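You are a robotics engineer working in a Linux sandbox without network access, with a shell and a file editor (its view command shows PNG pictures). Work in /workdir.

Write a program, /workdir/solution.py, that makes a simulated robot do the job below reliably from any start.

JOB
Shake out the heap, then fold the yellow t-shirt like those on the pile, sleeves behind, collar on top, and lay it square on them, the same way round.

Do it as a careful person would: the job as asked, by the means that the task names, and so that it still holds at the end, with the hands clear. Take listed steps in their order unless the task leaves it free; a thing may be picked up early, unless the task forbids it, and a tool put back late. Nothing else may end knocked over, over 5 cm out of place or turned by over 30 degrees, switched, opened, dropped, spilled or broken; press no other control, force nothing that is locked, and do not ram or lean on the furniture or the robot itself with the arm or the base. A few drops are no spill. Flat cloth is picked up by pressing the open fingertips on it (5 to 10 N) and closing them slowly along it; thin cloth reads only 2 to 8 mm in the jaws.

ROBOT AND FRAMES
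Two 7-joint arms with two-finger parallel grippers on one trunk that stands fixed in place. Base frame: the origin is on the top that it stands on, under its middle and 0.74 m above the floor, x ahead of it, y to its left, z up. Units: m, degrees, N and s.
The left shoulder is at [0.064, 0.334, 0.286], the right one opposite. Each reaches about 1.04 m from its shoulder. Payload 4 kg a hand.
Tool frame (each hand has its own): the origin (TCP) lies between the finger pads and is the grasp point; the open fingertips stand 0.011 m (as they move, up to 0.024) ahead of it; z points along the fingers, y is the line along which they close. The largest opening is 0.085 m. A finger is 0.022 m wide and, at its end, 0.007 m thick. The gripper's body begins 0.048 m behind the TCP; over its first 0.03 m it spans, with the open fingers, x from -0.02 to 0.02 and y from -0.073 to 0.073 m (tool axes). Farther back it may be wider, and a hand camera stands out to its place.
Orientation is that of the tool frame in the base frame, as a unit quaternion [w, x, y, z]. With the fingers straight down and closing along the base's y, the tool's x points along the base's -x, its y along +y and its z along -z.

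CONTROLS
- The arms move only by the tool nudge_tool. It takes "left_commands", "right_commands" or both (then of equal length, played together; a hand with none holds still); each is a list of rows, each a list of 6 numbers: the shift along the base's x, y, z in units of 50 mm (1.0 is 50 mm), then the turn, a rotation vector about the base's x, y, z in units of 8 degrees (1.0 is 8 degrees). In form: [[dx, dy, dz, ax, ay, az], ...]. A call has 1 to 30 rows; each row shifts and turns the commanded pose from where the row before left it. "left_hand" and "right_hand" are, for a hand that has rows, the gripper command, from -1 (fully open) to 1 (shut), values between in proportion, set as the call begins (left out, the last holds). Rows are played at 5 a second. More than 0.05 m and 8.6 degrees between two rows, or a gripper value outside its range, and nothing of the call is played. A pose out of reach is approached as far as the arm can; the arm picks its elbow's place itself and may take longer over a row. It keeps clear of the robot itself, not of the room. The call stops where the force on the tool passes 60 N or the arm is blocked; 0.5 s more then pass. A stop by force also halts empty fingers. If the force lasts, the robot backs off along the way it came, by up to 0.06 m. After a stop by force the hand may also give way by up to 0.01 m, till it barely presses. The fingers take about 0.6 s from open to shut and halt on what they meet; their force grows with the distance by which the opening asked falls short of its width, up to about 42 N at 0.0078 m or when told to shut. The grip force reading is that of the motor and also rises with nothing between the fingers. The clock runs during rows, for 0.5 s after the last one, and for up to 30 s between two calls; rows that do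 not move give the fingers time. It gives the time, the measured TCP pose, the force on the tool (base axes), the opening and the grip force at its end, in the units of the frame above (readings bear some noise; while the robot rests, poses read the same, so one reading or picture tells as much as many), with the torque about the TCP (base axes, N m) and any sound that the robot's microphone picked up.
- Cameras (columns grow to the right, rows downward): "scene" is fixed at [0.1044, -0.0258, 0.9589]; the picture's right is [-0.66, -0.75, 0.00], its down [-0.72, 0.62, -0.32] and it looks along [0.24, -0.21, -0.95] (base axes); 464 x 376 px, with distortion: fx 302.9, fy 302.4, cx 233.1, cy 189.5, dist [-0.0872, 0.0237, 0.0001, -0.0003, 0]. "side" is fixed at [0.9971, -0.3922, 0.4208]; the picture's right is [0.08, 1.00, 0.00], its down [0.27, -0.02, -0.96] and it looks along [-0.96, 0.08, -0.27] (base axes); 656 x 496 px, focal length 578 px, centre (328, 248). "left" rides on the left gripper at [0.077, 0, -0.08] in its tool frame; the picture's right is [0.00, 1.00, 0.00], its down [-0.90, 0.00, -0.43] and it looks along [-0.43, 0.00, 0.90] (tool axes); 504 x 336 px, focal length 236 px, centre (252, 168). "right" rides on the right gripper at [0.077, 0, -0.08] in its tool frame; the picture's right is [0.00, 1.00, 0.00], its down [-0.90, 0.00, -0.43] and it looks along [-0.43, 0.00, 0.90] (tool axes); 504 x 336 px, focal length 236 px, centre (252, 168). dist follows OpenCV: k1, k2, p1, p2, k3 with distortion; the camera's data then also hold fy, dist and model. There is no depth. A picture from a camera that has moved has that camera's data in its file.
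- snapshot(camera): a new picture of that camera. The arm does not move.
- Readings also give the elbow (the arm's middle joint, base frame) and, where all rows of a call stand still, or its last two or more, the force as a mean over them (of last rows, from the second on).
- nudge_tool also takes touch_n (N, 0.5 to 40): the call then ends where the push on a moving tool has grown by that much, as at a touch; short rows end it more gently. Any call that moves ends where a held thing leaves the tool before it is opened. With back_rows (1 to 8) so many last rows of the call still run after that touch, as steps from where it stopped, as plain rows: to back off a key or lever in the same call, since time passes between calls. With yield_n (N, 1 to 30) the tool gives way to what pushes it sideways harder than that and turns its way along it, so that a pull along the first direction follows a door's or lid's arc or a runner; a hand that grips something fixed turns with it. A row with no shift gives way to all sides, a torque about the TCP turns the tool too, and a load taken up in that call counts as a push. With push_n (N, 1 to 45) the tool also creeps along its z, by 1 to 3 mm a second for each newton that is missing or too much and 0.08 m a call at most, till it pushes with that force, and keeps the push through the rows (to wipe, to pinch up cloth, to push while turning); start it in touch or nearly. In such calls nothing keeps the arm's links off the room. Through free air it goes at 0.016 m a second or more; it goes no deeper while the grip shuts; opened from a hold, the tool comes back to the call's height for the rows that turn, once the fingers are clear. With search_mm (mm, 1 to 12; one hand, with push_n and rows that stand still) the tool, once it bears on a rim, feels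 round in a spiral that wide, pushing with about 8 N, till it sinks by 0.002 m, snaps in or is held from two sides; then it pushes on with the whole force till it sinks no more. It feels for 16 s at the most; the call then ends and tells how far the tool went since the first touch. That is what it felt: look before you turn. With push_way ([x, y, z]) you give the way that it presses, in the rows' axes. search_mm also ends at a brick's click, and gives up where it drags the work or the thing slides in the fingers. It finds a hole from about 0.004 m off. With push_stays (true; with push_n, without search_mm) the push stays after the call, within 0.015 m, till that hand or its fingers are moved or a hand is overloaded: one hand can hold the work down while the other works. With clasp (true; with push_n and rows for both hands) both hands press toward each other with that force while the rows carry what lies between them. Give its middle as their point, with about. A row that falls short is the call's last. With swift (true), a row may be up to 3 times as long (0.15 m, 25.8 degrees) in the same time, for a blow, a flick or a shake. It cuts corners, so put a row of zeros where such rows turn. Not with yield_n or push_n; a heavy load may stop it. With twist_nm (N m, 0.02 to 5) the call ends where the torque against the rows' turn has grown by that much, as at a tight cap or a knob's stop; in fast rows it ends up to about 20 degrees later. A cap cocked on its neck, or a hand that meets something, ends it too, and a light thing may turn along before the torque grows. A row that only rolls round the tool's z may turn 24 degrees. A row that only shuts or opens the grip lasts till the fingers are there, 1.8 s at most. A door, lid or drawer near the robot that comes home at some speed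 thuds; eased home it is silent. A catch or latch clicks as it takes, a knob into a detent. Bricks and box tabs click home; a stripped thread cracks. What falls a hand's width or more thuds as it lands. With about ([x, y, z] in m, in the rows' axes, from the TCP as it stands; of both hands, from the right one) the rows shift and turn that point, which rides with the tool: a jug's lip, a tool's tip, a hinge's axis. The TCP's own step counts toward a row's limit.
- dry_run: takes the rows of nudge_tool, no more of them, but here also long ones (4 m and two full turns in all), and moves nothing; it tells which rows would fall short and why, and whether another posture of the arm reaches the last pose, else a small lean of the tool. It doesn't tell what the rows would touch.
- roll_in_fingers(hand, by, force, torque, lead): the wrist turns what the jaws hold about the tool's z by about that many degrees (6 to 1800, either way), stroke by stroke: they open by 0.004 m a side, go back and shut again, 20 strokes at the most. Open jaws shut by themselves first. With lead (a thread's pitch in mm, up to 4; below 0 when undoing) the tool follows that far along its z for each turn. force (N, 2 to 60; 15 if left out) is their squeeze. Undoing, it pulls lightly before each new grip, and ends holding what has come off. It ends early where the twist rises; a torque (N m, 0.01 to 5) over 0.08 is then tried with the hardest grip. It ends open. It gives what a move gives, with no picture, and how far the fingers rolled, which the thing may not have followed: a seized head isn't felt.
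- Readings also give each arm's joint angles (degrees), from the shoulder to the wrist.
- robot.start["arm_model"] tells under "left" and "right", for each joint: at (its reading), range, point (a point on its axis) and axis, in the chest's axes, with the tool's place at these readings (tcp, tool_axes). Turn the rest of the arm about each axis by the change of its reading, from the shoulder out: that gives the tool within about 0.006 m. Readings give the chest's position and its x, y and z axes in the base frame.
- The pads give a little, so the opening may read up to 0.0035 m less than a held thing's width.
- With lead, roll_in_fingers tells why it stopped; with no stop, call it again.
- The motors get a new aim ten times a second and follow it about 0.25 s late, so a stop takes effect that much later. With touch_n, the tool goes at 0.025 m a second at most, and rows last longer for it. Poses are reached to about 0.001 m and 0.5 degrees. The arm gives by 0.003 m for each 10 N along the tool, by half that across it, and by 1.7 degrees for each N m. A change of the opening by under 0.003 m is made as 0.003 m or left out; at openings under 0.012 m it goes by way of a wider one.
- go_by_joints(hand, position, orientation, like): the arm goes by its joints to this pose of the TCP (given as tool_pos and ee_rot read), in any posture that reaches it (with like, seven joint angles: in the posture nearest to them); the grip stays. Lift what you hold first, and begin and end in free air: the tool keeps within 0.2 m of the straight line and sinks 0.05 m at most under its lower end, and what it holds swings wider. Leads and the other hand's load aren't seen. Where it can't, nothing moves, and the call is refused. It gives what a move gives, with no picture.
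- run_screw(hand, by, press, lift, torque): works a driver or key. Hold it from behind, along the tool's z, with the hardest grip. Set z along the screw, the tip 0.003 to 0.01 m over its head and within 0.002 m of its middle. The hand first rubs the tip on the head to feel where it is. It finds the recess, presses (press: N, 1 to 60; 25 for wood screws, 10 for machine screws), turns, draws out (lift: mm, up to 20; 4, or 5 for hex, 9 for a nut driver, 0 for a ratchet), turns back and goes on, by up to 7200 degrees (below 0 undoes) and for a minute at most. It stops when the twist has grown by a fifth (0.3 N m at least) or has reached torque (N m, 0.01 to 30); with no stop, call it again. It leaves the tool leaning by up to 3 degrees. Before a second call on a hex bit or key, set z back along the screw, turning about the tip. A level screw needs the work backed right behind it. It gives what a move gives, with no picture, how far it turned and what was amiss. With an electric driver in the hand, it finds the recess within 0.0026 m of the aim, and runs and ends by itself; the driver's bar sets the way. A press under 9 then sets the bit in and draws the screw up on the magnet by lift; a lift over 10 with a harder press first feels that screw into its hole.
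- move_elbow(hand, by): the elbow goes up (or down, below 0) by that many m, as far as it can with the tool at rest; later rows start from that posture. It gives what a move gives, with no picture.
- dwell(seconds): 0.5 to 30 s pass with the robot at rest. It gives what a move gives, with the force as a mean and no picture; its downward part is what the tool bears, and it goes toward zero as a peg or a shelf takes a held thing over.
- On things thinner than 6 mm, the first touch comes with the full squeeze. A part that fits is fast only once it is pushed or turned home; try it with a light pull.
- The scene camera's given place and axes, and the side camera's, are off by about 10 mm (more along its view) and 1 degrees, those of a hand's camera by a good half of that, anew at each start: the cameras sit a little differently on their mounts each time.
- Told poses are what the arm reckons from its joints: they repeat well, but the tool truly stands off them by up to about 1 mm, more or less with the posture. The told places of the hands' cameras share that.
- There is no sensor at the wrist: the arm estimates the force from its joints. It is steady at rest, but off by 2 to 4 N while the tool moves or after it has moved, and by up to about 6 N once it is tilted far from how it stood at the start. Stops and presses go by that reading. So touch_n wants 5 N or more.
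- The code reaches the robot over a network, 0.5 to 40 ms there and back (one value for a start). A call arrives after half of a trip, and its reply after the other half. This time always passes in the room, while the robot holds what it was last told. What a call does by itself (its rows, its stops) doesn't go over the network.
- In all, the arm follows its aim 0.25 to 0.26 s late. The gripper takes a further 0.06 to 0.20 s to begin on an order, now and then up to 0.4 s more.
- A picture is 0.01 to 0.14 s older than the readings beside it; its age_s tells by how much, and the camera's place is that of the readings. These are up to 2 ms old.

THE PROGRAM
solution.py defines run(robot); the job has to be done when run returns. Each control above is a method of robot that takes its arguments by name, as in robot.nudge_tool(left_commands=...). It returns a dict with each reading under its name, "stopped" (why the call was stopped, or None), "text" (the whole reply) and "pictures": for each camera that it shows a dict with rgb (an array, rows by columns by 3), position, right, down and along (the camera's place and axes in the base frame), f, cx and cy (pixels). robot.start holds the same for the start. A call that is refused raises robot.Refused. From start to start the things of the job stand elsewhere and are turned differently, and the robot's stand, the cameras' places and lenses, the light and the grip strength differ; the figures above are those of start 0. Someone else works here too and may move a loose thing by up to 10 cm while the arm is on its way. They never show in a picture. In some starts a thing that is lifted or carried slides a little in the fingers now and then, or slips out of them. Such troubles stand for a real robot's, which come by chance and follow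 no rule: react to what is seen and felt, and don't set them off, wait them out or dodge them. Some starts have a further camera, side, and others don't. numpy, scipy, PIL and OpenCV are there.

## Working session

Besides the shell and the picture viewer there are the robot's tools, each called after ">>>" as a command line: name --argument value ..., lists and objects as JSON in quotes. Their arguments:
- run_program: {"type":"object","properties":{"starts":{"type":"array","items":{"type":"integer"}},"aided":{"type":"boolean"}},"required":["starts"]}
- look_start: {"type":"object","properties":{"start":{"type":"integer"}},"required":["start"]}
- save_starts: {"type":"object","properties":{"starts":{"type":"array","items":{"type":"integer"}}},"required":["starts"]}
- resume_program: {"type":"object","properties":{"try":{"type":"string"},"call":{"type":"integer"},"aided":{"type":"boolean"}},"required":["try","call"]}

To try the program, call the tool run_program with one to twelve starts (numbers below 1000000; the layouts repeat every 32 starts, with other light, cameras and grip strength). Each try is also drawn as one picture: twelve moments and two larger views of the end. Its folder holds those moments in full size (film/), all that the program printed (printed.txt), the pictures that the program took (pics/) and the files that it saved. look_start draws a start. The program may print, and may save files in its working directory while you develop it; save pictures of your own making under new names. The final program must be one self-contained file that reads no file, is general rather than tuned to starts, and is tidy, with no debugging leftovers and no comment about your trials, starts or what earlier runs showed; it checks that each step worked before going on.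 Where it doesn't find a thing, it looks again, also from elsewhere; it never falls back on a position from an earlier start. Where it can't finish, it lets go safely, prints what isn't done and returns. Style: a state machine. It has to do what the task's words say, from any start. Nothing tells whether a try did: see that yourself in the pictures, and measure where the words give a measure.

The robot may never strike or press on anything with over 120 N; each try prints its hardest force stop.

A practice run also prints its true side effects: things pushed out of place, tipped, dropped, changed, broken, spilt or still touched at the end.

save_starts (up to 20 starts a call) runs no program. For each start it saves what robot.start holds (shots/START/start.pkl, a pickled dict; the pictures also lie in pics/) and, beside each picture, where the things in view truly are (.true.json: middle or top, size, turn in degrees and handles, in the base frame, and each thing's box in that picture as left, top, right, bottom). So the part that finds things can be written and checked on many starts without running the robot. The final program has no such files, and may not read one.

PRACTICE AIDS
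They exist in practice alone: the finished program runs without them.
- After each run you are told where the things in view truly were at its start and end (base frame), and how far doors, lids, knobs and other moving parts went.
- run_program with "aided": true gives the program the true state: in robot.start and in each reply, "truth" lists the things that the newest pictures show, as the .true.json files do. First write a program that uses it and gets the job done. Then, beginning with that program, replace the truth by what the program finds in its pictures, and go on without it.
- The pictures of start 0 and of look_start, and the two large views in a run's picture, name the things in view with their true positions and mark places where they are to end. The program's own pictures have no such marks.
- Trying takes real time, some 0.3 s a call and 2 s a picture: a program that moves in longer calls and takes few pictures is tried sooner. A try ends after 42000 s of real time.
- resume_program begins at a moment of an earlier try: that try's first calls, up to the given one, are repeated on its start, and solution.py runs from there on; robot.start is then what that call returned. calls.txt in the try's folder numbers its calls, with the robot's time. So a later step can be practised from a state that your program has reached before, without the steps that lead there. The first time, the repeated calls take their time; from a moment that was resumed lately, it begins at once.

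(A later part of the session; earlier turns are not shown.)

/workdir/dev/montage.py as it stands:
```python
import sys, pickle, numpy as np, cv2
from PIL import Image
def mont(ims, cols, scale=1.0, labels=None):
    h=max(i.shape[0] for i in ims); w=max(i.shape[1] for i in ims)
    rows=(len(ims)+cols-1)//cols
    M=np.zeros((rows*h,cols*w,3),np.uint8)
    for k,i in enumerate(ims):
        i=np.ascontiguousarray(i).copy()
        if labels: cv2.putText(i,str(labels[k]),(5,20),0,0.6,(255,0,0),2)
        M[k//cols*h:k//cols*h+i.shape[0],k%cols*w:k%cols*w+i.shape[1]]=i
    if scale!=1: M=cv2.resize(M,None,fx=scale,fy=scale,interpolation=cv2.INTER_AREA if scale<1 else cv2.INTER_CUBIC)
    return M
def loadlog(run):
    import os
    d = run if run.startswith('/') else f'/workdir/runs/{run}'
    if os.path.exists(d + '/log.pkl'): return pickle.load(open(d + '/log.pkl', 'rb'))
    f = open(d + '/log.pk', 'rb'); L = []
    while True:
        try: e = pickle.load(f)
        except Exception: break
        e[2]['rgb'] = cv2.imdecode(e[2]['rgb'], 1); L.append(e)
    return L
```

View /workdir/view/a.png

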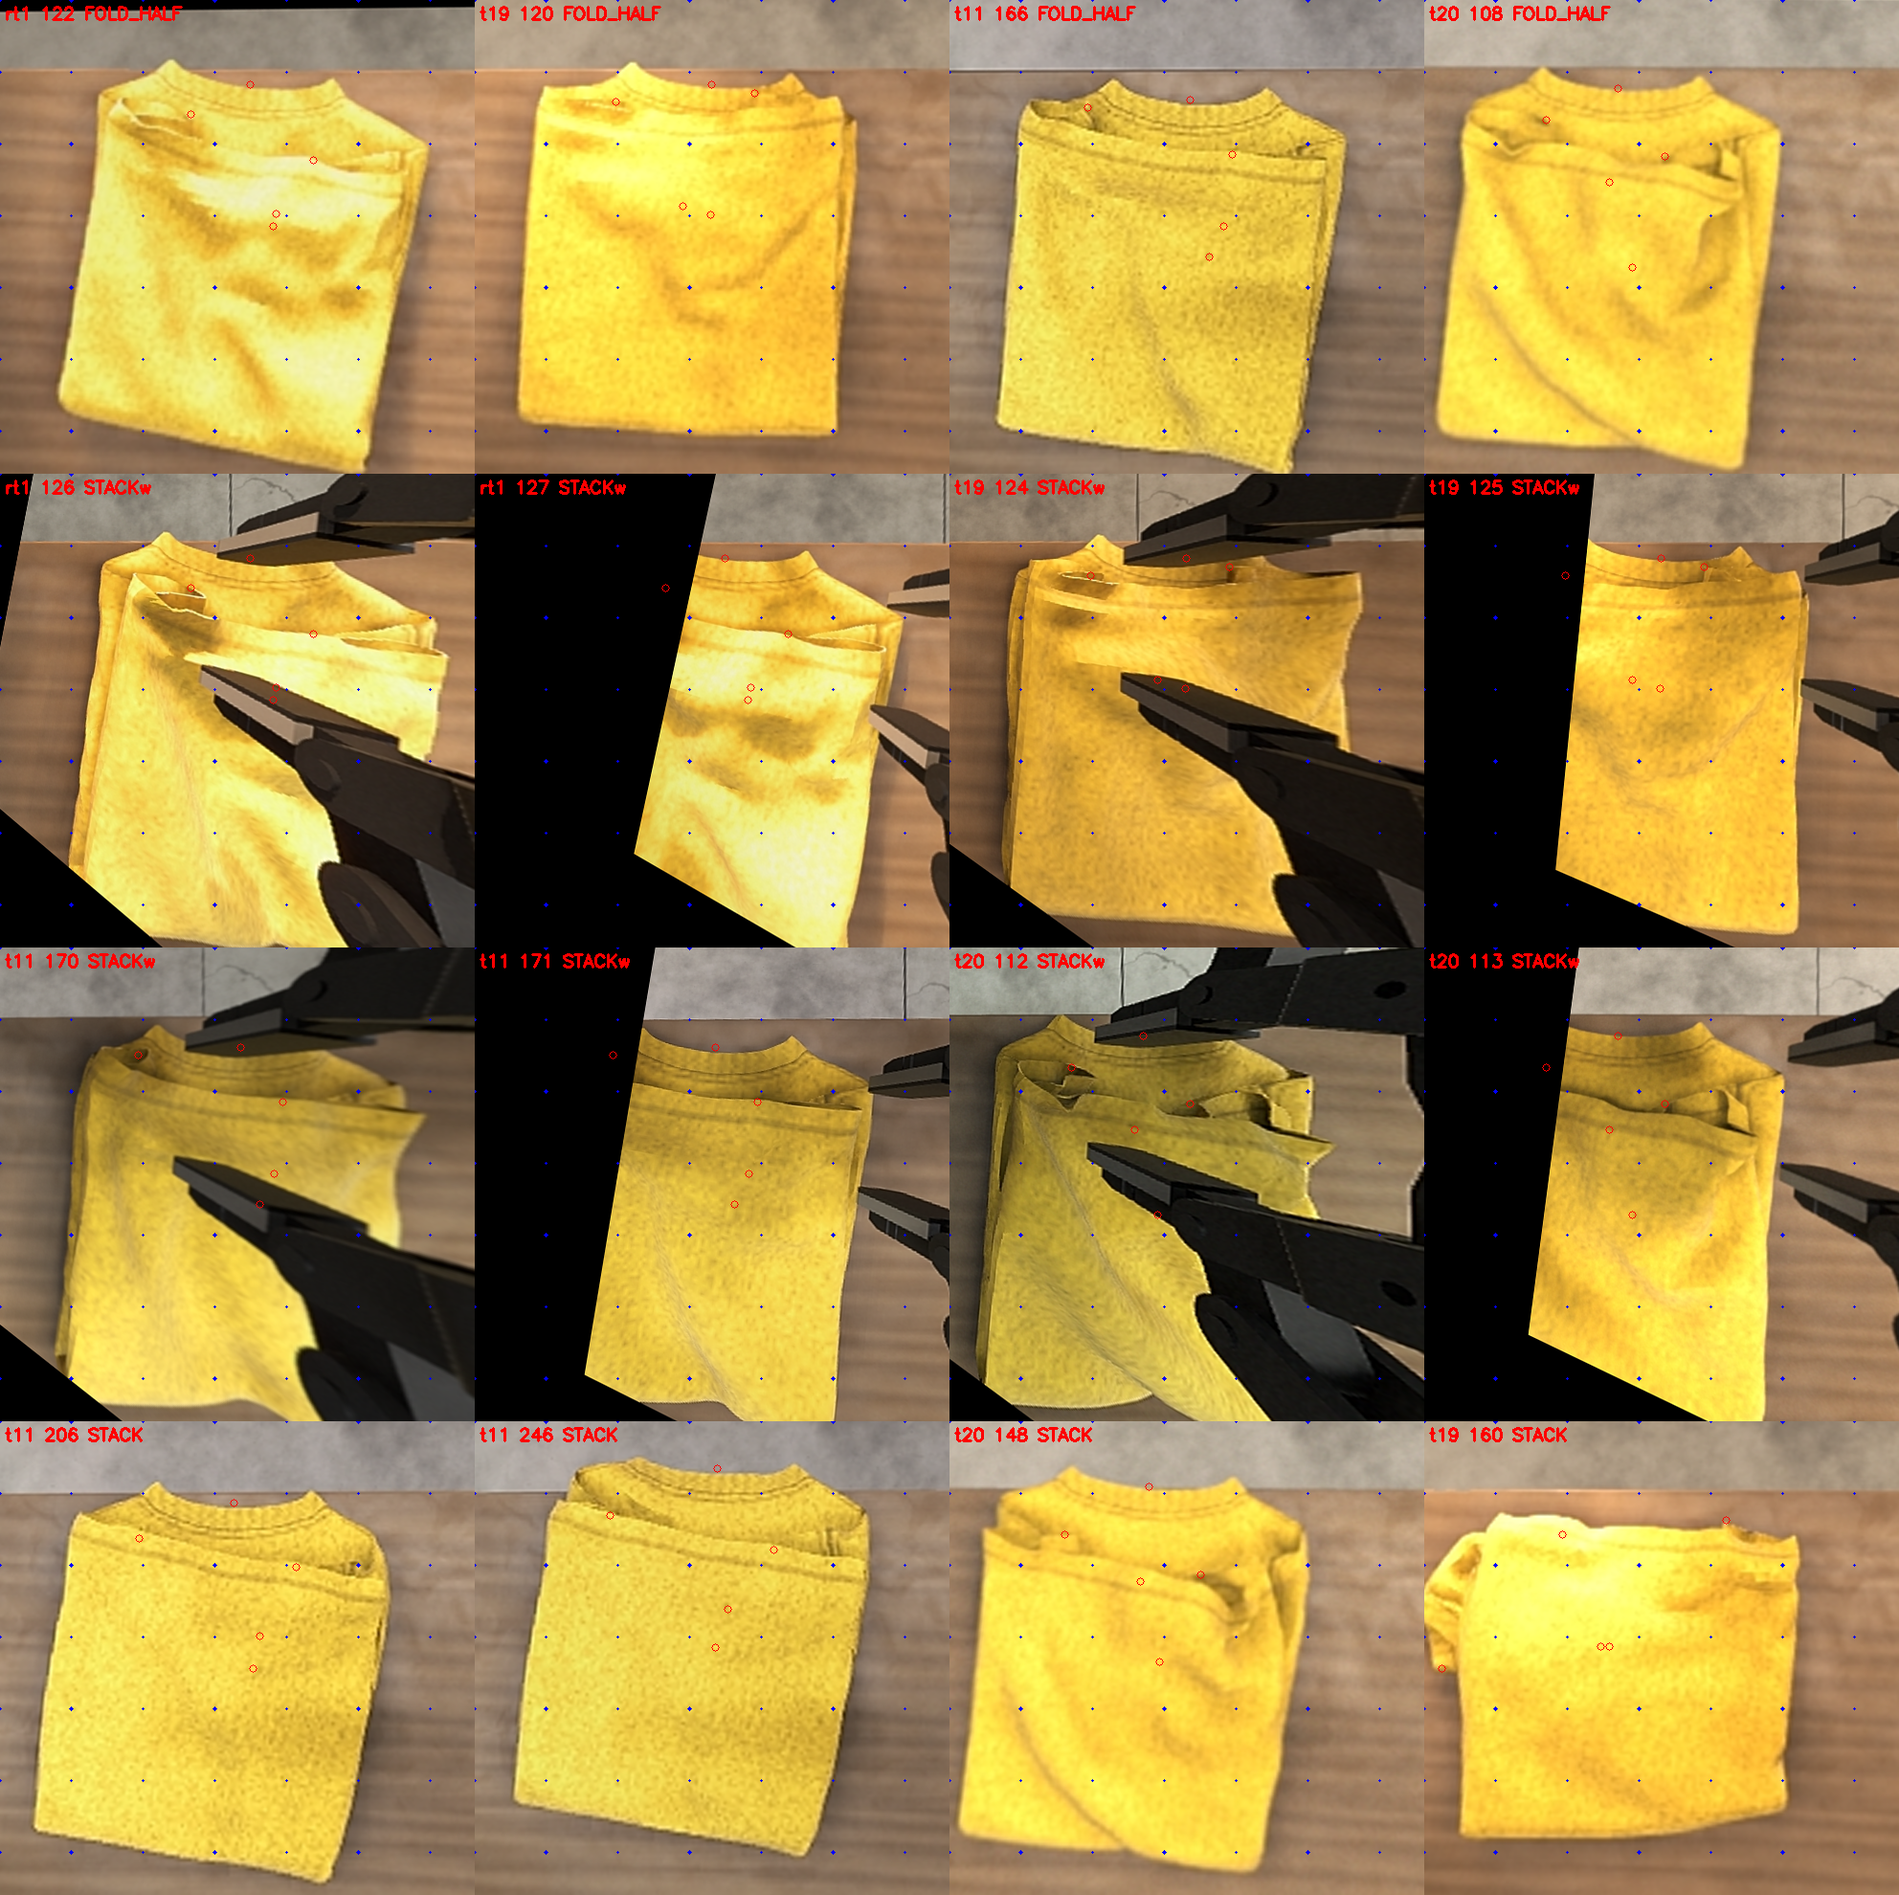

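```bash
cd /workdir; for r in 011 012 013; do echo "=== $r"; awk '/^def WATCH|^WATCH/{p=1} p' runs/${r}_start9/solution.py | head -70; grep -v "snap\|truth\|pile\|#" runs/${r}_start9/log.txt | cut -c1-100 | head -50; done
```

```text
=== 011
WATCH = lambda state, k: False
HALT = lambda job: True
def SETUP(job):
    arms = job.arms; job.span = 0.306
    def go(paths, widths=None, **k):
        try: arms.move(paths, widths, **k)
        except Setback as e: say('SETBACK', e)
        say('   ERR', {h: (arms.pose(h) - p[-1]).round(3).tolist() for h, p in paths.items()})
    job.step_back()
    for frame in [Frame((0.1, -0.098), 0), Frame((0.1, -0.11), 0), Frame((0.115, -0.116), -6), Frame((0.085, -0.098), 0)]:
        say('FRAME', _fr(frame))
        go(job.by_hem(frame, [(0.39, 0.45, 90, 35, 0), (0.3, 0.26, 100, 0, 0), (0.12, 0.2, 120, -15, 0), (0.04, 0.16, 135, -25, 0), (0.035, 0.018, 135, -33, -0.003)]), dict.fromkeys(HANDS, 0.024))
        go(job.by_hem(frame, [(0.025, 0.024, 135, -33, 0.008), (0.005, 0.02, 135, -36, 0.026)]), step=0.06)
        arms.robot.snapshot('side', 'a')
        go(job.by_hem(frame, [(0.005, 0.1, 135, -36, 0.026)]))
        job.step_back()
        go({'left': [frame.pose(0.2, 0.1, 0.22, 0, 0, -15), frame.pose(0.171, 0.028, 0.07, 0, 0, -15), frame.pose(0.171, 0.028, 0.008, 0, 0, -15)], 'right': [frame.pose(0.15, 0.37, 0.3)]}, dict.fromkeys(HANDS, 0.036))
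        go({'left': [frame.pose(0.141, 0.028, 0.04, 0, 7, -15), frame.pose(0.055, 0.028, 0.018, 0, 35, -15), frame.pose(0.025, 0.028, 0.032, 0, 35, -15), frame.pose(0.025, 0.028, 0.12, 0, 35, -15)]}, step=0.04, turn=8)
        job.step_back()
        go({'left': [frame.pose(0.2, 0.1, 0.22, 0, 0, -15), frame.pose(-0.171, 0.028, 0.13, 0, 0, -27), frame.pose(-0.171, 0.028, 0.008, 0, 0, -27)], 'right': [frame.pose(-0.15, 0.37, 0.3), frame.pose(-0.25, 0.36, 0.13)]}, dict.fromkeys(HANDS, 0.036))
        arms.robot.snapshot('side', 'b')
        go({'left': [frame.pose(-0.141, 0.028, 0.04, 0, -7, -24), frame.pose(-0.055, 0.028, 0.018, 0, -35, -12), frame.pose(-0.025, 0.028, 0.12, 0, -35, -12)]}, step=0.04, turn=8)
        job.step_back()
        start = leaned_into_reach('right', frame.pose(-0.082, 0.006, 0, -90, -12), frame.heading + 90); lean = frame.axes[0] @ start[4:]
        go({h: [frame.pose(SIGN[h] * 0.082, v, z, -90, lean, 0) for v, z in ((0.12, 0.25), (0.006, 0.13), (0.006, 0.008))] for h in HANDS}, dict.fromkeys(HANDS, 0.04))
        arms.robot.snapshot('side', 'c')
        go({h: [frame.pose(SIGN[h] * 0.086, v, z, -90, lean, 0) for v, z in ((0.02, 0.165), (0.06, 0.165))] for h in HANDS}, step=0.045, turn=8)
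        job.step_back()
1 SURVEY nudge 11 left_hand=-1 right_hand=-1 t 4.4 real 12 stop None
      l [0.319, 0.271, 0.336] [0, 11, 0] 0.0851 [-0.7, -0.4, -1.0] [24, -15, 5, 111, 5, 74, -20] e [
      r [0.38, -0.13, 0.445] [0, 5, 0] 0.0851 [0.4, -2.0, -0.6] [33, 7, -2, 70, 3, 99, -34] e [0.1, 
FRAME [0.1, -0.098] 0.0
2 SURVEY nudge 14 left_hand=0.44 right_hand=0.44 t 8.9 real 23 stop None
      l [0.135, 0.052, 0.018] [-135, -33, 0] 0.0243 [-1.0, 1.3, -2.5] [24, 49, -34, 119, -1, 40, 83]
      r [0.135, -0.249, 0.017] [135, -33, 0] 0.0237 [-1.6, 1.8, 1.0] [11, 40, -8, 140, -9, 32, 125] 
   ERR {'left': [0.0, 0.0, -0.0, -0.11, 0.038, 0.342], 'right': [-0.0, -0.001, -0.001, -0.047, -0.08
3 SURVEY nudge 2  t 10.6 real 29 stop None
      l [0.106, 0.081, 0.02] [-135, -36, 0] 0.0243 [-2.1, 3.0, -2.2] [20, 49, -36, 125, -2, 36, 85] 
      r [0.11, -0.272, 0.021] [135, -35, 0] 0.0237 [-1.4, 1.7, 1.3] [8, 41, -7, 144, -8, 30, 129] e 
   ERR {'left': [0.001, -0.0, 0.0, 0.101, 0.169, -0.252], 'right': [0.005, 0.005, 0.001, 0.102, 0.76
5 SURVEY nudge 1  t 11.4 real 33 stop None
      l [0.105, 0.081, 0.1] [-135, -36, 0] 0.0243 [-2.2, 1.2, -2.8] [16, 37, -41, 124, -8, 49, 85] e
      r [0.109, -0.273, 0.037] [135, -35, 0] 0.0237 [-1.9, 1.1, 1.0] [7, 37, -8, 144, -7, 34, 127] e
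   ERR {'left': [-0.0, 0.0, -0.0, 0.212, 0.342, -0.09], 'right': [0.004, 0.004, -0.063, 0.102, 0.766
6 SURVEY nudge 10 left_hand=-1 right_hand=-1 t 16.7 real 46 stop None
      l [0.321, 0.27, 0.336] [0, 11, 0] 0.0851 [-0.3, 0.1, 1.6] [-15, -16, -21, 110, -5, 74, -5] e [
      r [0.38, -0.131, 0.444] [0, 5, 0] 0.0851 [2.1, -0.4, 0.8] [48, 6, 16, 71, 1, 99, -32] e [0.09,
7 SURVEY nudge 6 left_hand=0.15 right_hand=0.15 t 19.7 real 56 stop None
      l [0.129, 0.073, 0.009] [0, -15, 0] 0.0355 [-3.1, 1.6, -1.6] [36, 38, -31, 133, 14, 21, -76] e
      r [0.47, 0.053, 0.301] [0, 0, 0] 0.036 [0.6, -1.1, -0.9] [50, 36, 15, 53, -9, 92, -38] e [0.23
   ERR {'left': [0.001, -0.0, 0.001, 0.116, 0.068, 0.1], 'right': [0.0, 0.001, 0.001, -0.229, -0.0, 
8 SURVEY nudge 10  t 22.6 real 67 stop None
      l [0.126, -0.072, 0.051] [0, -15, 35] 0.0355 [-0.1, 1.1, 0.4] [66, 61, -21, 68, 8, 91, -85] e 
      r [0.47, 0.053, 0.301] [0, 0, 0] 0.036 [0.7, -1.1, -0.6] [50, 36, 15, 53, -9, 92, -38] e [0.23
   ERR {'left': [-0.002, 0.001, -0.069, -0.121, -0.024, 0.042]}
9 SURVEY nudge 7 left_hand=-1 right_hand=-1 t 23.8 real 71 stop None
      l [0.126, -0.072, 0.051] [0, -15, 35] 0.0848 [0.0, 1.1, 0.4] [66, 61, -21, 68, 8, 91, -85] e [
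      r [0.47, 0.053, 0.301] [0, 0, 0] 0.0851 [0.7, -1.1, -0.8] [50, 36, 15, 53, -9, 92, -38] e [0.2
10 SURVEY nudge 11 left_hand=0.15 right_hand=0.15 t 27.2 real 85 stop None
      l [0.129, -0.27, 0.008] [0, -27, 0] 0.036 [-1.4, 0.2, -2.9] [59, 66, -26, 59, -2, 66, -71] e [
      r [0.46, -0.348, 0.13] [0, 0, 0] 0.036 [-0.3, 0.2, 1.0] [13, 24, 21, 109, -11, 50, 14] e [0.23
   ERR {'left': [0.001, -0.001, 0.0, 0.236, -0.072, -0.056], 'right': [-0.0, -0.0, 0.0, -0.115, -0.3
12 SURVEY nudge 9  t 30.2 real 125 stop None
      l [0.128, -0.122, 0.119] [0, -12, -35] 0.036 [-1.9, 3.2, -2.6] [26, 33, -50, 131, -3, -3, -61]
      r [0.46, -0.348, 0.13] [0, 0, 0] 0.036 [-0.3, 0.2, 0.9] [13, 24, 21, 109, -11, 50, 14] e [0.23
   ERR {'left': [-0.0, 0.001, -0.001, -0.363, -0.009, 0.041]}
13 SURVEY nudge 7 left_hand=-1 right_hand=-1 t 33.6 real 145 stop None
      l [0.32, 0.269, 0.336] [0, 11, 0] 0.0851 [-1.8, -0.4, 0.2] [-32, -18, -32, 109, -10, 76, 2] e 
      r [0.38, -0.129, 0.445] [0, 5, 0] 0.0851 [0.7, -0.4, 0.6] [42, 6, 8, 70, 2, 99, -33] e [0.1, -
14 SURVEY joints 0  t 35.9 real 151 stop None
      l [0.319, 0.269, 0.337] [0, 11, 0] 0.0851 [-1.5, 0.7, 1.3] [1, -15, -11, 110, 0, 74, -12] e [-
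      r [0.38, -0.129, 0.445] [0, 5, 0] 0.0851 [0.7, -0.5, 0.4] [42, 6, 9, 70, 2, 99, -33] e [0.1, -
15 SURVEY nudge 9 left_hand=0.059 right_hand=0.059 t 39.9 real 166 stop None
      l [0.106, -0.016, 0.033] [-90, 0, -18] 0.0397 [-2.4, -0.1, -0.9] [74, 27, -5, 143, 11, -8, 0] 
      r [0.106, -0.181, 0.007] [-90, 0, -18] 0.0397 [0.2, -0.6, 1.1] [85, 33, 8, 142, -2, 23, -165] 
   ERR {'left': [0.0, -0.0, 0.025, -0.164, -0.352, -0.231], 'right': [0.0, -0.001, -0.001, 0.328, -0
17 SURVEY nudge 5  t 41.5 real 173 stop None
      l [0.16, -0.012, 0.166] [-90, 0, -18] 0.0397 [-2.1, -0.8, 0.7] [39, 7, -30, 129, -6, 29, 25] e
=== 012
WATCH = lambda state, k: False
HALT = lambda job: True
def SETUP(job):
    arms = job.arms; job.span = 0.306; R = arms.robot.r
    def dry(tag, paths):
        rows = {}
        for h, p in paths.items():
            p = [arms.pose(h)] + p; rows[h + '_commands'] = [Arms._row(a, b).tolist() for a, b in zip(p, p[1:])]
        try: say(tag, '|', R.dry_run(**rows)['text'].replace('\n', ' ')[:420])
        except Exception as e: say(tag, 'EXC', e)
    job.step_back()
    f = Frame((0.11, -0.098), 0)
    arms.move({h: [f.pose(SIGN[h] * 0.082, v, z, -90, -18, 0) for v, z in ((0.12, 0.27), (0.03, 0.2))] for h in HANDS}, dict.fromkeys(HANDS, 0.04))
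    for x in (0.106, 0.112, 0.118, 0.124, 0.13):
        for lu, lv, yaw in ((-15, 0, -90), (-18, 0, -90), (-15, -6, -90), (-15, 0, -75), (-15, 0, -105)):
            dry(f'HALF x {x} lean {lu} {lv} yaw {yaw}', {h: [pose(x, -0.098 + SIGN[h] * 0.082, z, yaw, lv, lu) for z in (0.1, 0.05, 0.002)] for h in HANDS})
    job.step_back()
    arms.move(job.by_hem(f, [(0.39, 0.45, 90, 35, 0), (0.3, 0.28, 100, 0, 0), (0.15, 0.22, 120, -20, 0), (0.08, 0.16, 135, -33, 0)]), dict.fromkeys(HANDS, 0.024))
    for x in (0.1, 0.11, 0.12, 0.13):
        for y in (-0.26, -0.275, -0.29):
            for yaw in (135, 110):
                dry(f'DRAPE x {x} y {y} yaw {yaw}', {'right': [pose(x + 0.04, y + 0.03, 0.02, yaw, -36), pose(x, y, 0.02, yaw, -36), pose(x + 0.03, y, 0.1, yaw, -36)]})
    job.step_back()
1 SURVEY nudge 11 left_hand=-1 right_hand=-1 t 4.4 real 16 stop None
      l [0.32, 0.27, 0.336] [0, 11, 0] 0.0851 [-0.5, -0.1, -1.2] [24, -15, 5, 110, 5, 74, -20] e [-0
      r [0.38, -0.13, 0.445] [0, 5, 0] 0.0851 [0.7, -1.5, -0.2] [33, 6, -2, 70, 3, 99, -34] e [0.1, 
2 SURVEY nudge 7 left_hand=0.059 right_hand=0.059 t 8.1 real 26 stop None
      l [0.14, -0.015, 0.2] [-90, 0, -18] 0.04 [-2.3, 0.6, -0.9] [55, 1, -16, 126, -8, 36, 24] e [0.
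      r [0.141, -0.178, 0.2] [-90, 0, -18] 0.0403 [-0.2, -1.2, 1.2] [65, 2, -8, 125, 6, 70, -165] e 
HALF x 0.106 lean -15 0 yaw -90 | every row is in reach
HALF x 0.106 lean -18 0 yaw -90 | every row is in reach
HALF x 0.106 lean -15 -6 yaw -90 | every row is in reach
HALF x 0.106 lean -15 0 yaw -75 | every row is in reach
HALF x 0.106 lean -15 0 yaw -105 | every row is in reach
HALF x 0.112 lean -15 0 yaw -90 | every row is in reach
HALF x 0.112 lean -18 0 yaw -90 | every row is in reach
HALF x 0.112 lean -15 -6 yaw -90 | every row is in reach
HALF x 0.112 lean -15 0 yaw -75 | every row is in reach
HALF x 0.112 lean -15 0 yaw -105 | every row is in reach
HALF x 0.118 lean -15 0 yaw -90 | every row is in reach
HALF x 0.118 lean -18 0 yaw -90 | every row is in reach
HALF x 0.118 lean -15 -6 yaw -90 | every row is in reach
HALF x 0.118 lean -15 0 yaw -75 | every row is in reach
HALF x 0.118 lean -15 0 yaw -105 | every row is in reach
HALF x 0.124 lean -15 0 yaw -90 | every row is in reach
HALF x 0.124 lean -18 0 yaw -90 | every row is in reach
HALF x 0.124 lean -15 -6 yaw -90 | every row is in reach
HALF x 0.124 lean -15 0 yaw -75 | every row is in reach
HALF x 0.124 lean -15 0 yaw -105 | every row is in reach
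HALF x 0.13 lean -15 0 yaw -90 | every row is in reach
HALF x 0.13 lean -18 0 yaw -90 | every row is in reach
HALF x 0.13 lean -15 -6 yaw -90 | every row is in reach
HALF x 0.13 lean -15 0 yaw -75 | every row is in reach
HALF x 0.13 lean -15 0 yaw -105 | every row is in reach
3 SURVEY nudge 6 left_hand=-1 right_hand=-1 t 12.6 real 49 stop None
      l [0.32, 0.269, 0.336] [0, 11, 0] 0.0851 [-1.2, 0.2, -0.7] [22, -15, 4, 110, 5, 74, -19] e [-0
      r [0.38, -0.131, 0.444] [0, 5, 0] 0.0851 [0.3, -0.9, 0.6] [38, 6, 5, 70, 2, 99, -33] e [0.1, -
4 SURVEY nudge 12 left_hand=0.44 right_hand=0.44 t 17.3 real 66 stop None
      l [0.189, 0.055, 0.16] [-135, -33, 0] 0.024 [-2.9, 0.9, -2.4] [19, 31, -32, 107, -10, 68, 90] 
      r [0.191, -0.251, 0.16] [135, -33, 0] 0.024 [-0.8, 1.2, 1.0] [30, 18, 20, 125, -12, 72, 133] e
DRAPE x 0.1 y -0.26 yaw 135 | every row is in reach
DRAPE x 0.1 y -0.26 yaw 110 | every row is in reach
DRAPE x 0.1 y -0.275 yaw 135 | right hand would fall short: row 2 (row 2: the arm would meet the rob
DRAPE x 0.1 y -0.275 yaw 110 | right hand would fall short: row 2 (row 2: the arm would meet the rob
DRAPE x 0.1 y -0.29 yaw 135 | right hand would fall short: row 2, 3 (row 2: the arm would meet the r
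DRAPE x 0.1 y -0.29 yaw 110 | right hand would fall short: row 2, 3 (row 2: the arm would meet the r
DRAPE x 0.11 y -0.26 yaw 135 | every row is in reach
DRAPE x 0.11 y -0.26 yaw 110 | every row is in reach
DRAPE x 0.11 y -0.275 yaw 135 | every row is in reach
DRAPE x 0.11 y -0.275 yaw 110 | every row is in reach
DRAPE x 0.11 y -0.29 yaw 135 | right hand would fall short: row 2 (row 2: the arm would meet the rob
DRAPE x 0.11 y -0.29 yaw 110 | right hand would fall short: row 2 (row 2: the arm would meet the rob
DRAPE x 0.12 y -0.26 yaw 135 | every row is in reach
=== 013
WATCH = lambda state, k: False
HALT = lambda job: True
def SETUP(job):
    arms = job.arms; R = arms.robot.r
    def dry(tag, paths):
        rows = {}
        for h, p in paths.items():
            p = [arms.pose(h)] + p; rows[h + '_commands'] = [Arms._row(a, b).tolist() for a, b in zip(p, p[1:])]
        try: say(tag, '|', R.dry_run(**rows)['text'].replace('\n', ' ')[:420])
        except Exception as e: say(tag, 'EXC', e)
    for x, half, lu in ((0.106, 0.082, -18), (0.116, 0.082, -15), (0.122, 0.082, -15), (0.116, 0.074, -15)):
        job.step_back()
        P = lambda z, dx=0: {h: [pose(x + dx, -0.098 + SIGN[h] * half, z, -90, 0, lu)] for h in HANDS}
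        arms.hover({h: p[0] for h, p in P(0).items()}, 0.04, P(0.25, 0.11))
        dry(f'HALF {x} {half} {lu} before', P(0.006))
        arms.move(P(0.006), step=0.035, turn=8)
        say('HALF ERR', {h: (arms.pose(h) - p[-1]).round(3).tolist() for h, p in P(0.006).items()})
        dry(f'HALF {x} {half} {lu} after', P(0.002))
        arms.move(P(0.15, 0.02))
1 SURVEY nudge 11 left_hand=-1 right_hand=-1 t 4.4 real 10 stop None
      l [0.319, 0.271, 0.336] [0, 11, 0] 0.0851 [-0.7, -0.4, -1.0] [24, -15, 5, 111, 5, 74, -20] e [
      r [0.38, -0.13, 0.445] [0, 5, 0] 0.0851 [0.4, -2.0, -0.6] [33, 7, -2, 70, 3, 99, -34] e [0.1, 
2 SURVEY nudge 8 left_hand=0.059 right_hand=0.059 t 8.7 real 22 stop None
      l [0.106, -0.015, 0.07] [-90, 0, -18] 0.04 [-2.4, 1.7, -1.5] [72, 20, -8, 140, -10, 3, 20] e [
      r [0.105, -0.179, 0.07] [-90, 0, -18] 0.0403 [0.3, -0.3, 0.7] [78, 20, -2, 139, 6, 39, -175] e
HALF 0.106 0.082 -18 before | every row is in reach
3 SURVEY nudge 2  t 9.6 real 25 stop None
      l [0.106, -0.016, 0.006] [-90, 0, -18] 0.04 [-1.8, 3.0, -0.8] [71, 34, -10, 143, -10, -14, 21]
      r [0.106, -0.181, 0.006] [-90, 0, -18] 0.0403 [0.7, 0.3, 2.4] [85, 34, 7, 142, 0, 22, -169] e 
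HALF ERR {'left': [-0.0, -0.0, -0.0, 0.082, -0.231, 0.181], 'right': [-0.0, -0.001, -0.0, -0.082, 0.
HALF 0.106 0.082 -18 after | every row is in reach
4 SURVEY nudge 2  t 11.0 real 29 stop None
      l [0.126, -0.016, 0.15] [-90, 0, -18] 0.04 [-2.2, 1.7, -0.5] [66, 6, -10, 133, -8, 23, 22] e [
      r [0.126, -0.179, 0.151] [-90, 0, -18] 0.0403 [-0.6, 0.1, 0.2] [89, 7, 16, 132, 4, 59, -165] e
5 SURVEY nudge 6 left_hand=-1 right_hand=-1 t 15.0 real 42 stop None
      l [0.319, 0.27, 0.336] [0, 11, 0] 0.0851 [0.4, 1.0, 0.4] [34, -15, 12, 110, 7, 75, -23] e [-0.
      r [0.38, -0.13, 0.444] [0, 5, 0] 0.0851 [0.1, -0.2, 0.9] [64, 7, 36, 71, -1, 100, -29] e [0.09
6 SURVEY joints 0  t 17.2 real 47 stop None
      l [0.319, 0.27, 0.336] [0, 11, 0] 0.0851 [0.4, 1.0, 0.4] [34, -16, 12, 110, 7, 75, -23] e [-0.
      r [0.379, -0.13, 0.444] [0, 5, 0] 0.0851 [0.8, -0.5, 0.2] [34, 7, 0, 70, 3, 100, -34] e [0.1, 
7 SURVEY nudge 8 left_hand=0.059 right_hand=0.059 t 21.3 real 63 stop None
      l [0.116, -0.016, 0.07] [-90, 0, -15] 0.04 [-1.8, 0.9, -2.3] [73, 20, -6, 137, -6, 9, 18] e [0
      r [0.117, -0.18, 0.07] [-90, 0, -15] 0.0403 [-0.5, -1.4, 0.6] [70, 18, -7, 141, 9, 36, -175] e
HALF 0.116 0.082 -15 before | every row is in reach
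8 SURVEY nudge 2  t 22.2 real 68 stop None
      l [0.116, -0.016, 0.006] [-90, 0, -15] 0.04 [-2.4, 0.1, -1.8] [71, 33, -8, 140, -6, -8, 18] e 
      r [0.115, -0.181, 0.006] [-90, 0, -15] 0.0403 [1.0, -0.2, 1.0] [80, 32, 4, 144, 6, 18, -172] e
HALF ERR {'left': [0.0, -0.0, -0.0, -0.082, -0.174, -0.286], 'right': [-0.001, -0.001, 0.0, 0.245, 0
HALF 0.116 0.082 -15 after | every row is in reach
9 SURVEY nudge 2  t 23.6 real 73 stop None
      l [0.136, -0.016, 0.15] [-90, 0, -15] 0.04 [-1.1, 0.4, -0.7] [70, 8, -4, 129, -7, 29, 22] e [0
      r [0.136, -0.179, 0.15] [-90, 0, -15] 0.0403 [0.7, -0.4, 0.3] [83, 5, 13, 133, 4, 56, -164] e 
10 SURVEY nudge 6 left_hand=-1 right_hand=-1 t 26.9 real 86 stop None
      l [0.32, 0.27, 0.336] [0, 11, 0] 0.0851 [-1.1, 0.3, -0.7] [39, -16, 15, 111, 9, 75, -26] e [-0
      r [0.38, -0.13, 0.445] [0, 5, 0] 0.0851 [0.8, -0.6, 0.9] [62, 6, 33, 71, -1, 99, -29] e [0.09,
11 SURVEY joints 0  t 29.1 real 92 stop None
      l [0.32, 0.27, 0.336] [0, 11, 0] 0.0851 [-1.2, 0.3, -0.7] [39, -16, 15, 111, 9, 75, -26] e [-0
      r [0.381, -0.129, 0.445] [0, 5, 0] 0.0851 [0.5, -0.5, 0.6] [37, 6, 4, 70, 2, 99, -33] e [0.1, 
12 SURVEY nudge 8 left_hand=0.059 right_hand=0.059 t 32.6 real 102 stop None
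      l [0.122, -0.016, 0.07] [-90, 0, -15] 0.0397 [-1.9, 1.8, -2.3] [74, 20, -4, 137, -14, 9, 27] e
      r [0.121, -0.181, 0.07] [-90, 0, -15] 0.0403 [0.9, -1.2, -0.4] [70, 18, -6, 141, 9, 36, -174] 
HALF 0.122 0.082 -15 before | every row is in reach
13 SURVEY nudge 2  t 33.7 real 107 stop None
      l [0.122, -0.016, 0.006] [-90, 0, -15] 0.0397 [-2.4, 0.9, -0.6] [69, 33, -10, 140, -15, -8, 28
      r [0.122, -0.18, 0.006] [-90, 0, -15] 0.0403 [0.3, 0.1, 1.0] [79, 32, 6, 144, 4, 18, -167] e [
HALF ERR {'left': [0.0, 0.0, -0.0, 0.082, 0.011, 0.057], 'right': [0.0, 0.0, 0.0, 0.163, 0.021, 0.04
HALF 0.122 0.082 -15 after | every row is in reach
14 SURVEY nudge 2  t 35.0 real 113 stop None
      l [0.142, -0.016, 0.15] [-90, 0, -15] 0.0397 [-1.6, 1.3, -0.8] [72, 8, 0, 129, -9, 29, 25] e [
```

```bash
cd /workdir; python3 dev/crop.py 6 330 0 016_start20:96,99,100,101,102,103 016_start20:104,105,106,107,108,108 016_start11:154,158,159,160,161,162 016_start19:108,112,113,114,115,116 016_start1:110,114,115,116,117,118
```

```text
(no output)
```

View /workdir/view/a.png

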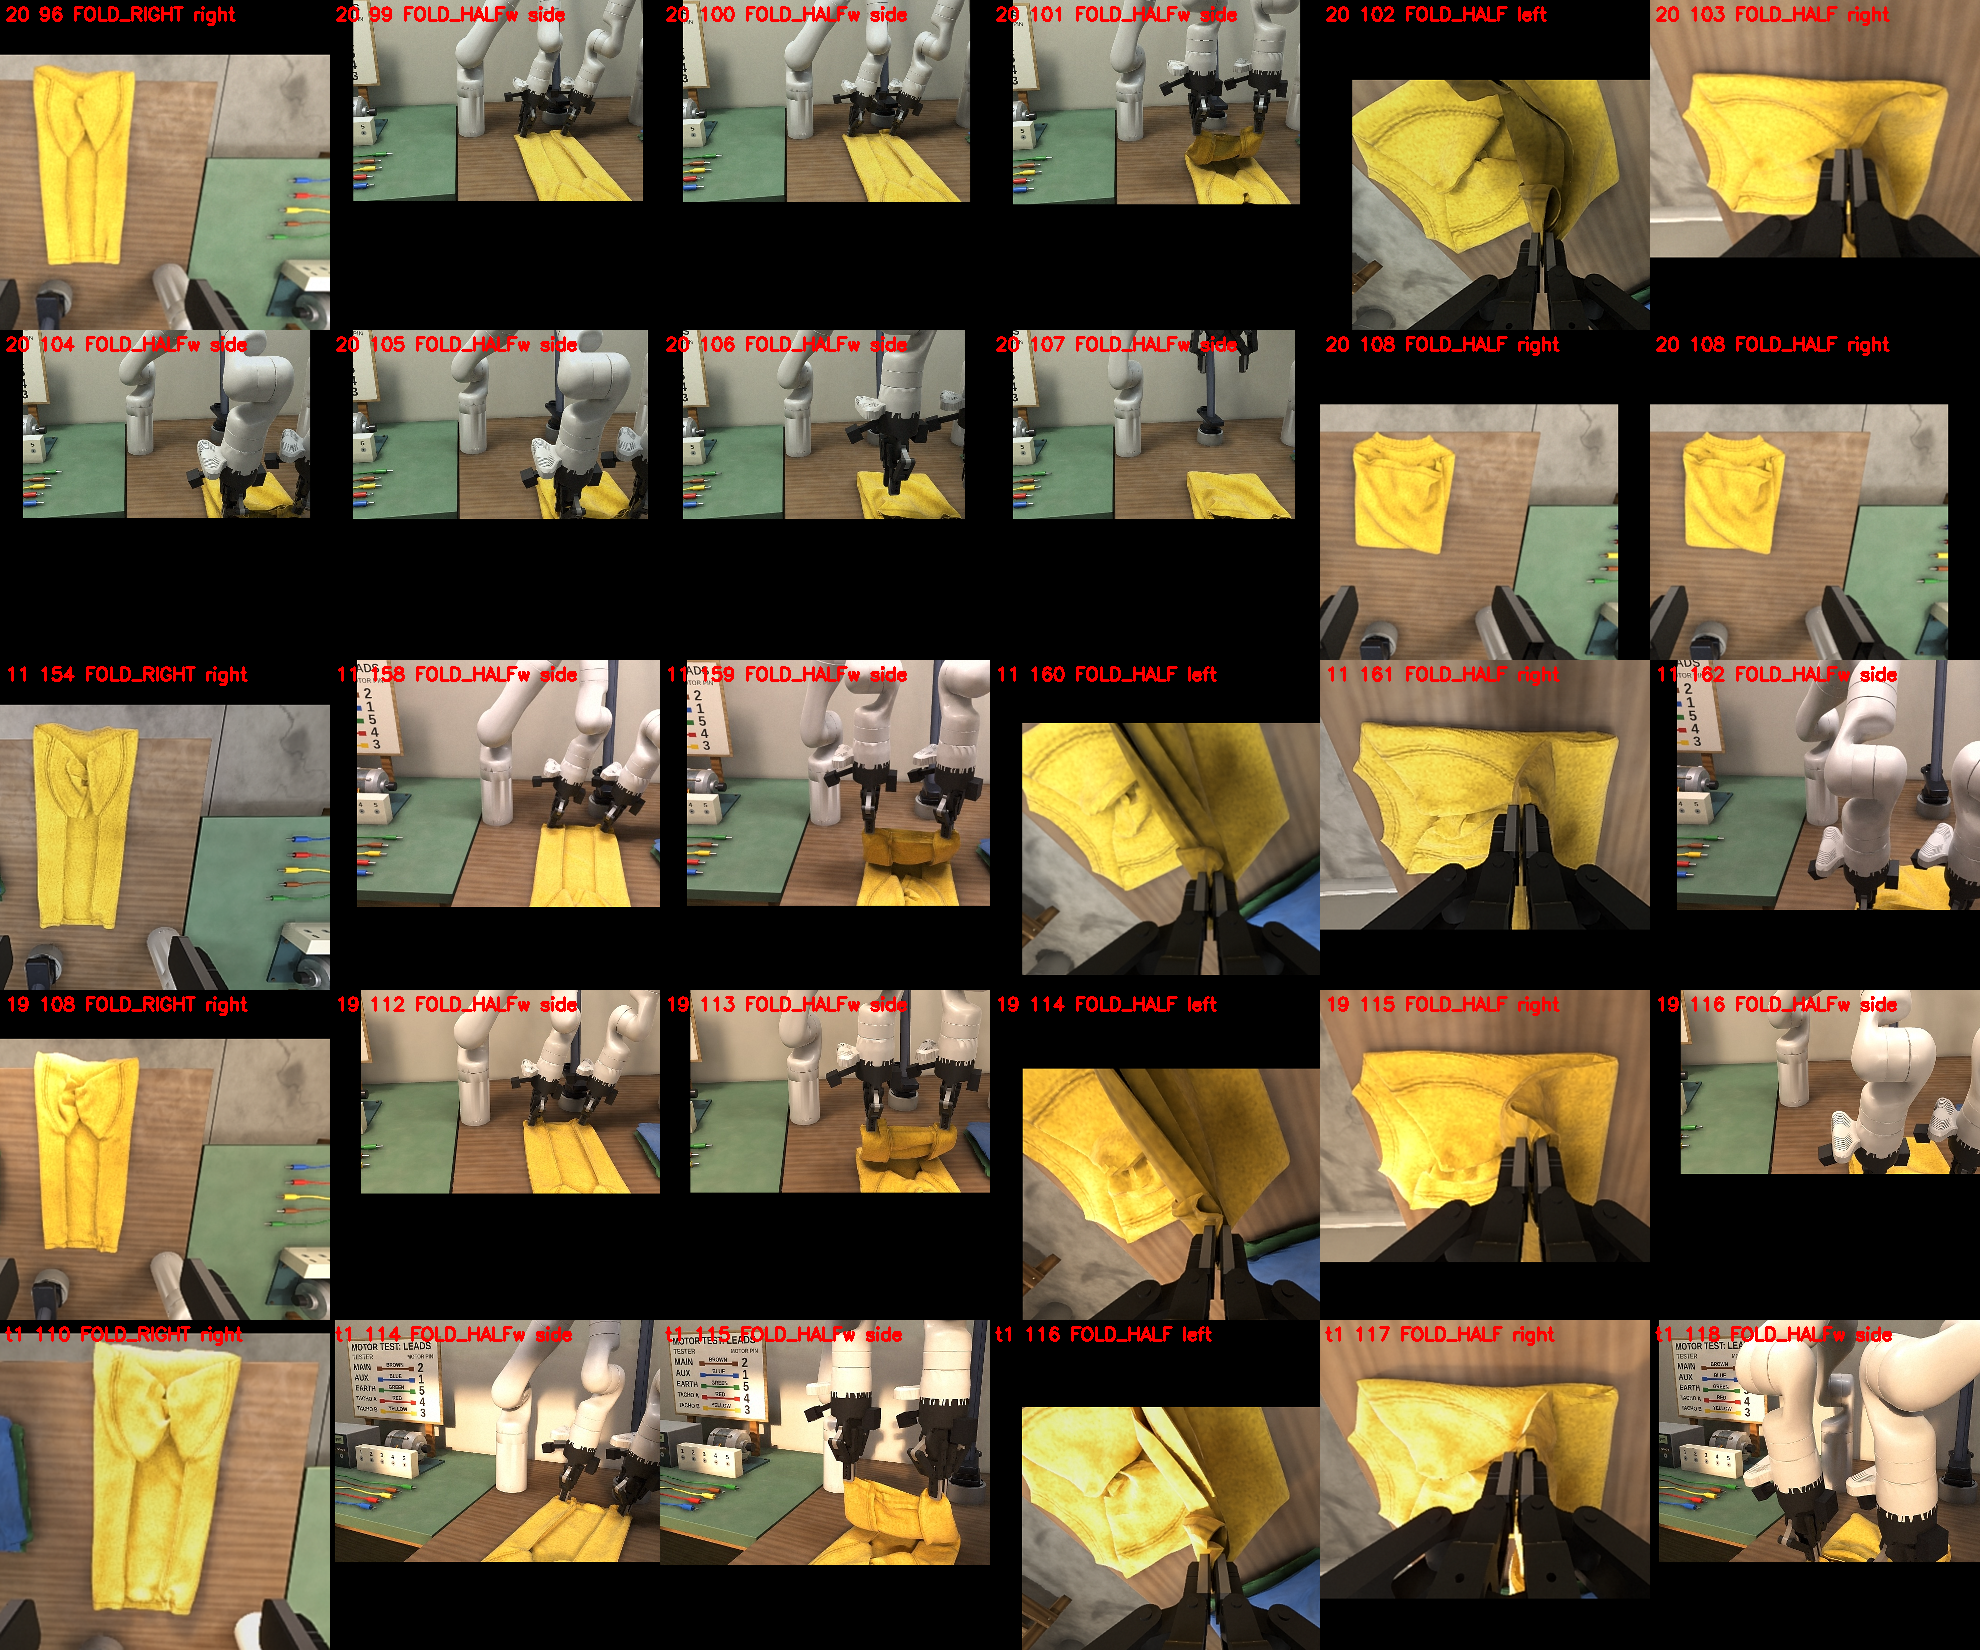

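```bash
cd /workdir; python3 dev/ort.py 5 560 0.0 0.68 -0.47 0.23 016_start0:LAY_OUT 016_start4:LAY_OUT 016_start11:LAY_OUT 016_start20:LAY_OUT 016_start1:LAY_OUT 016_start19:LAY_OUT
```

```text
(no output)
```

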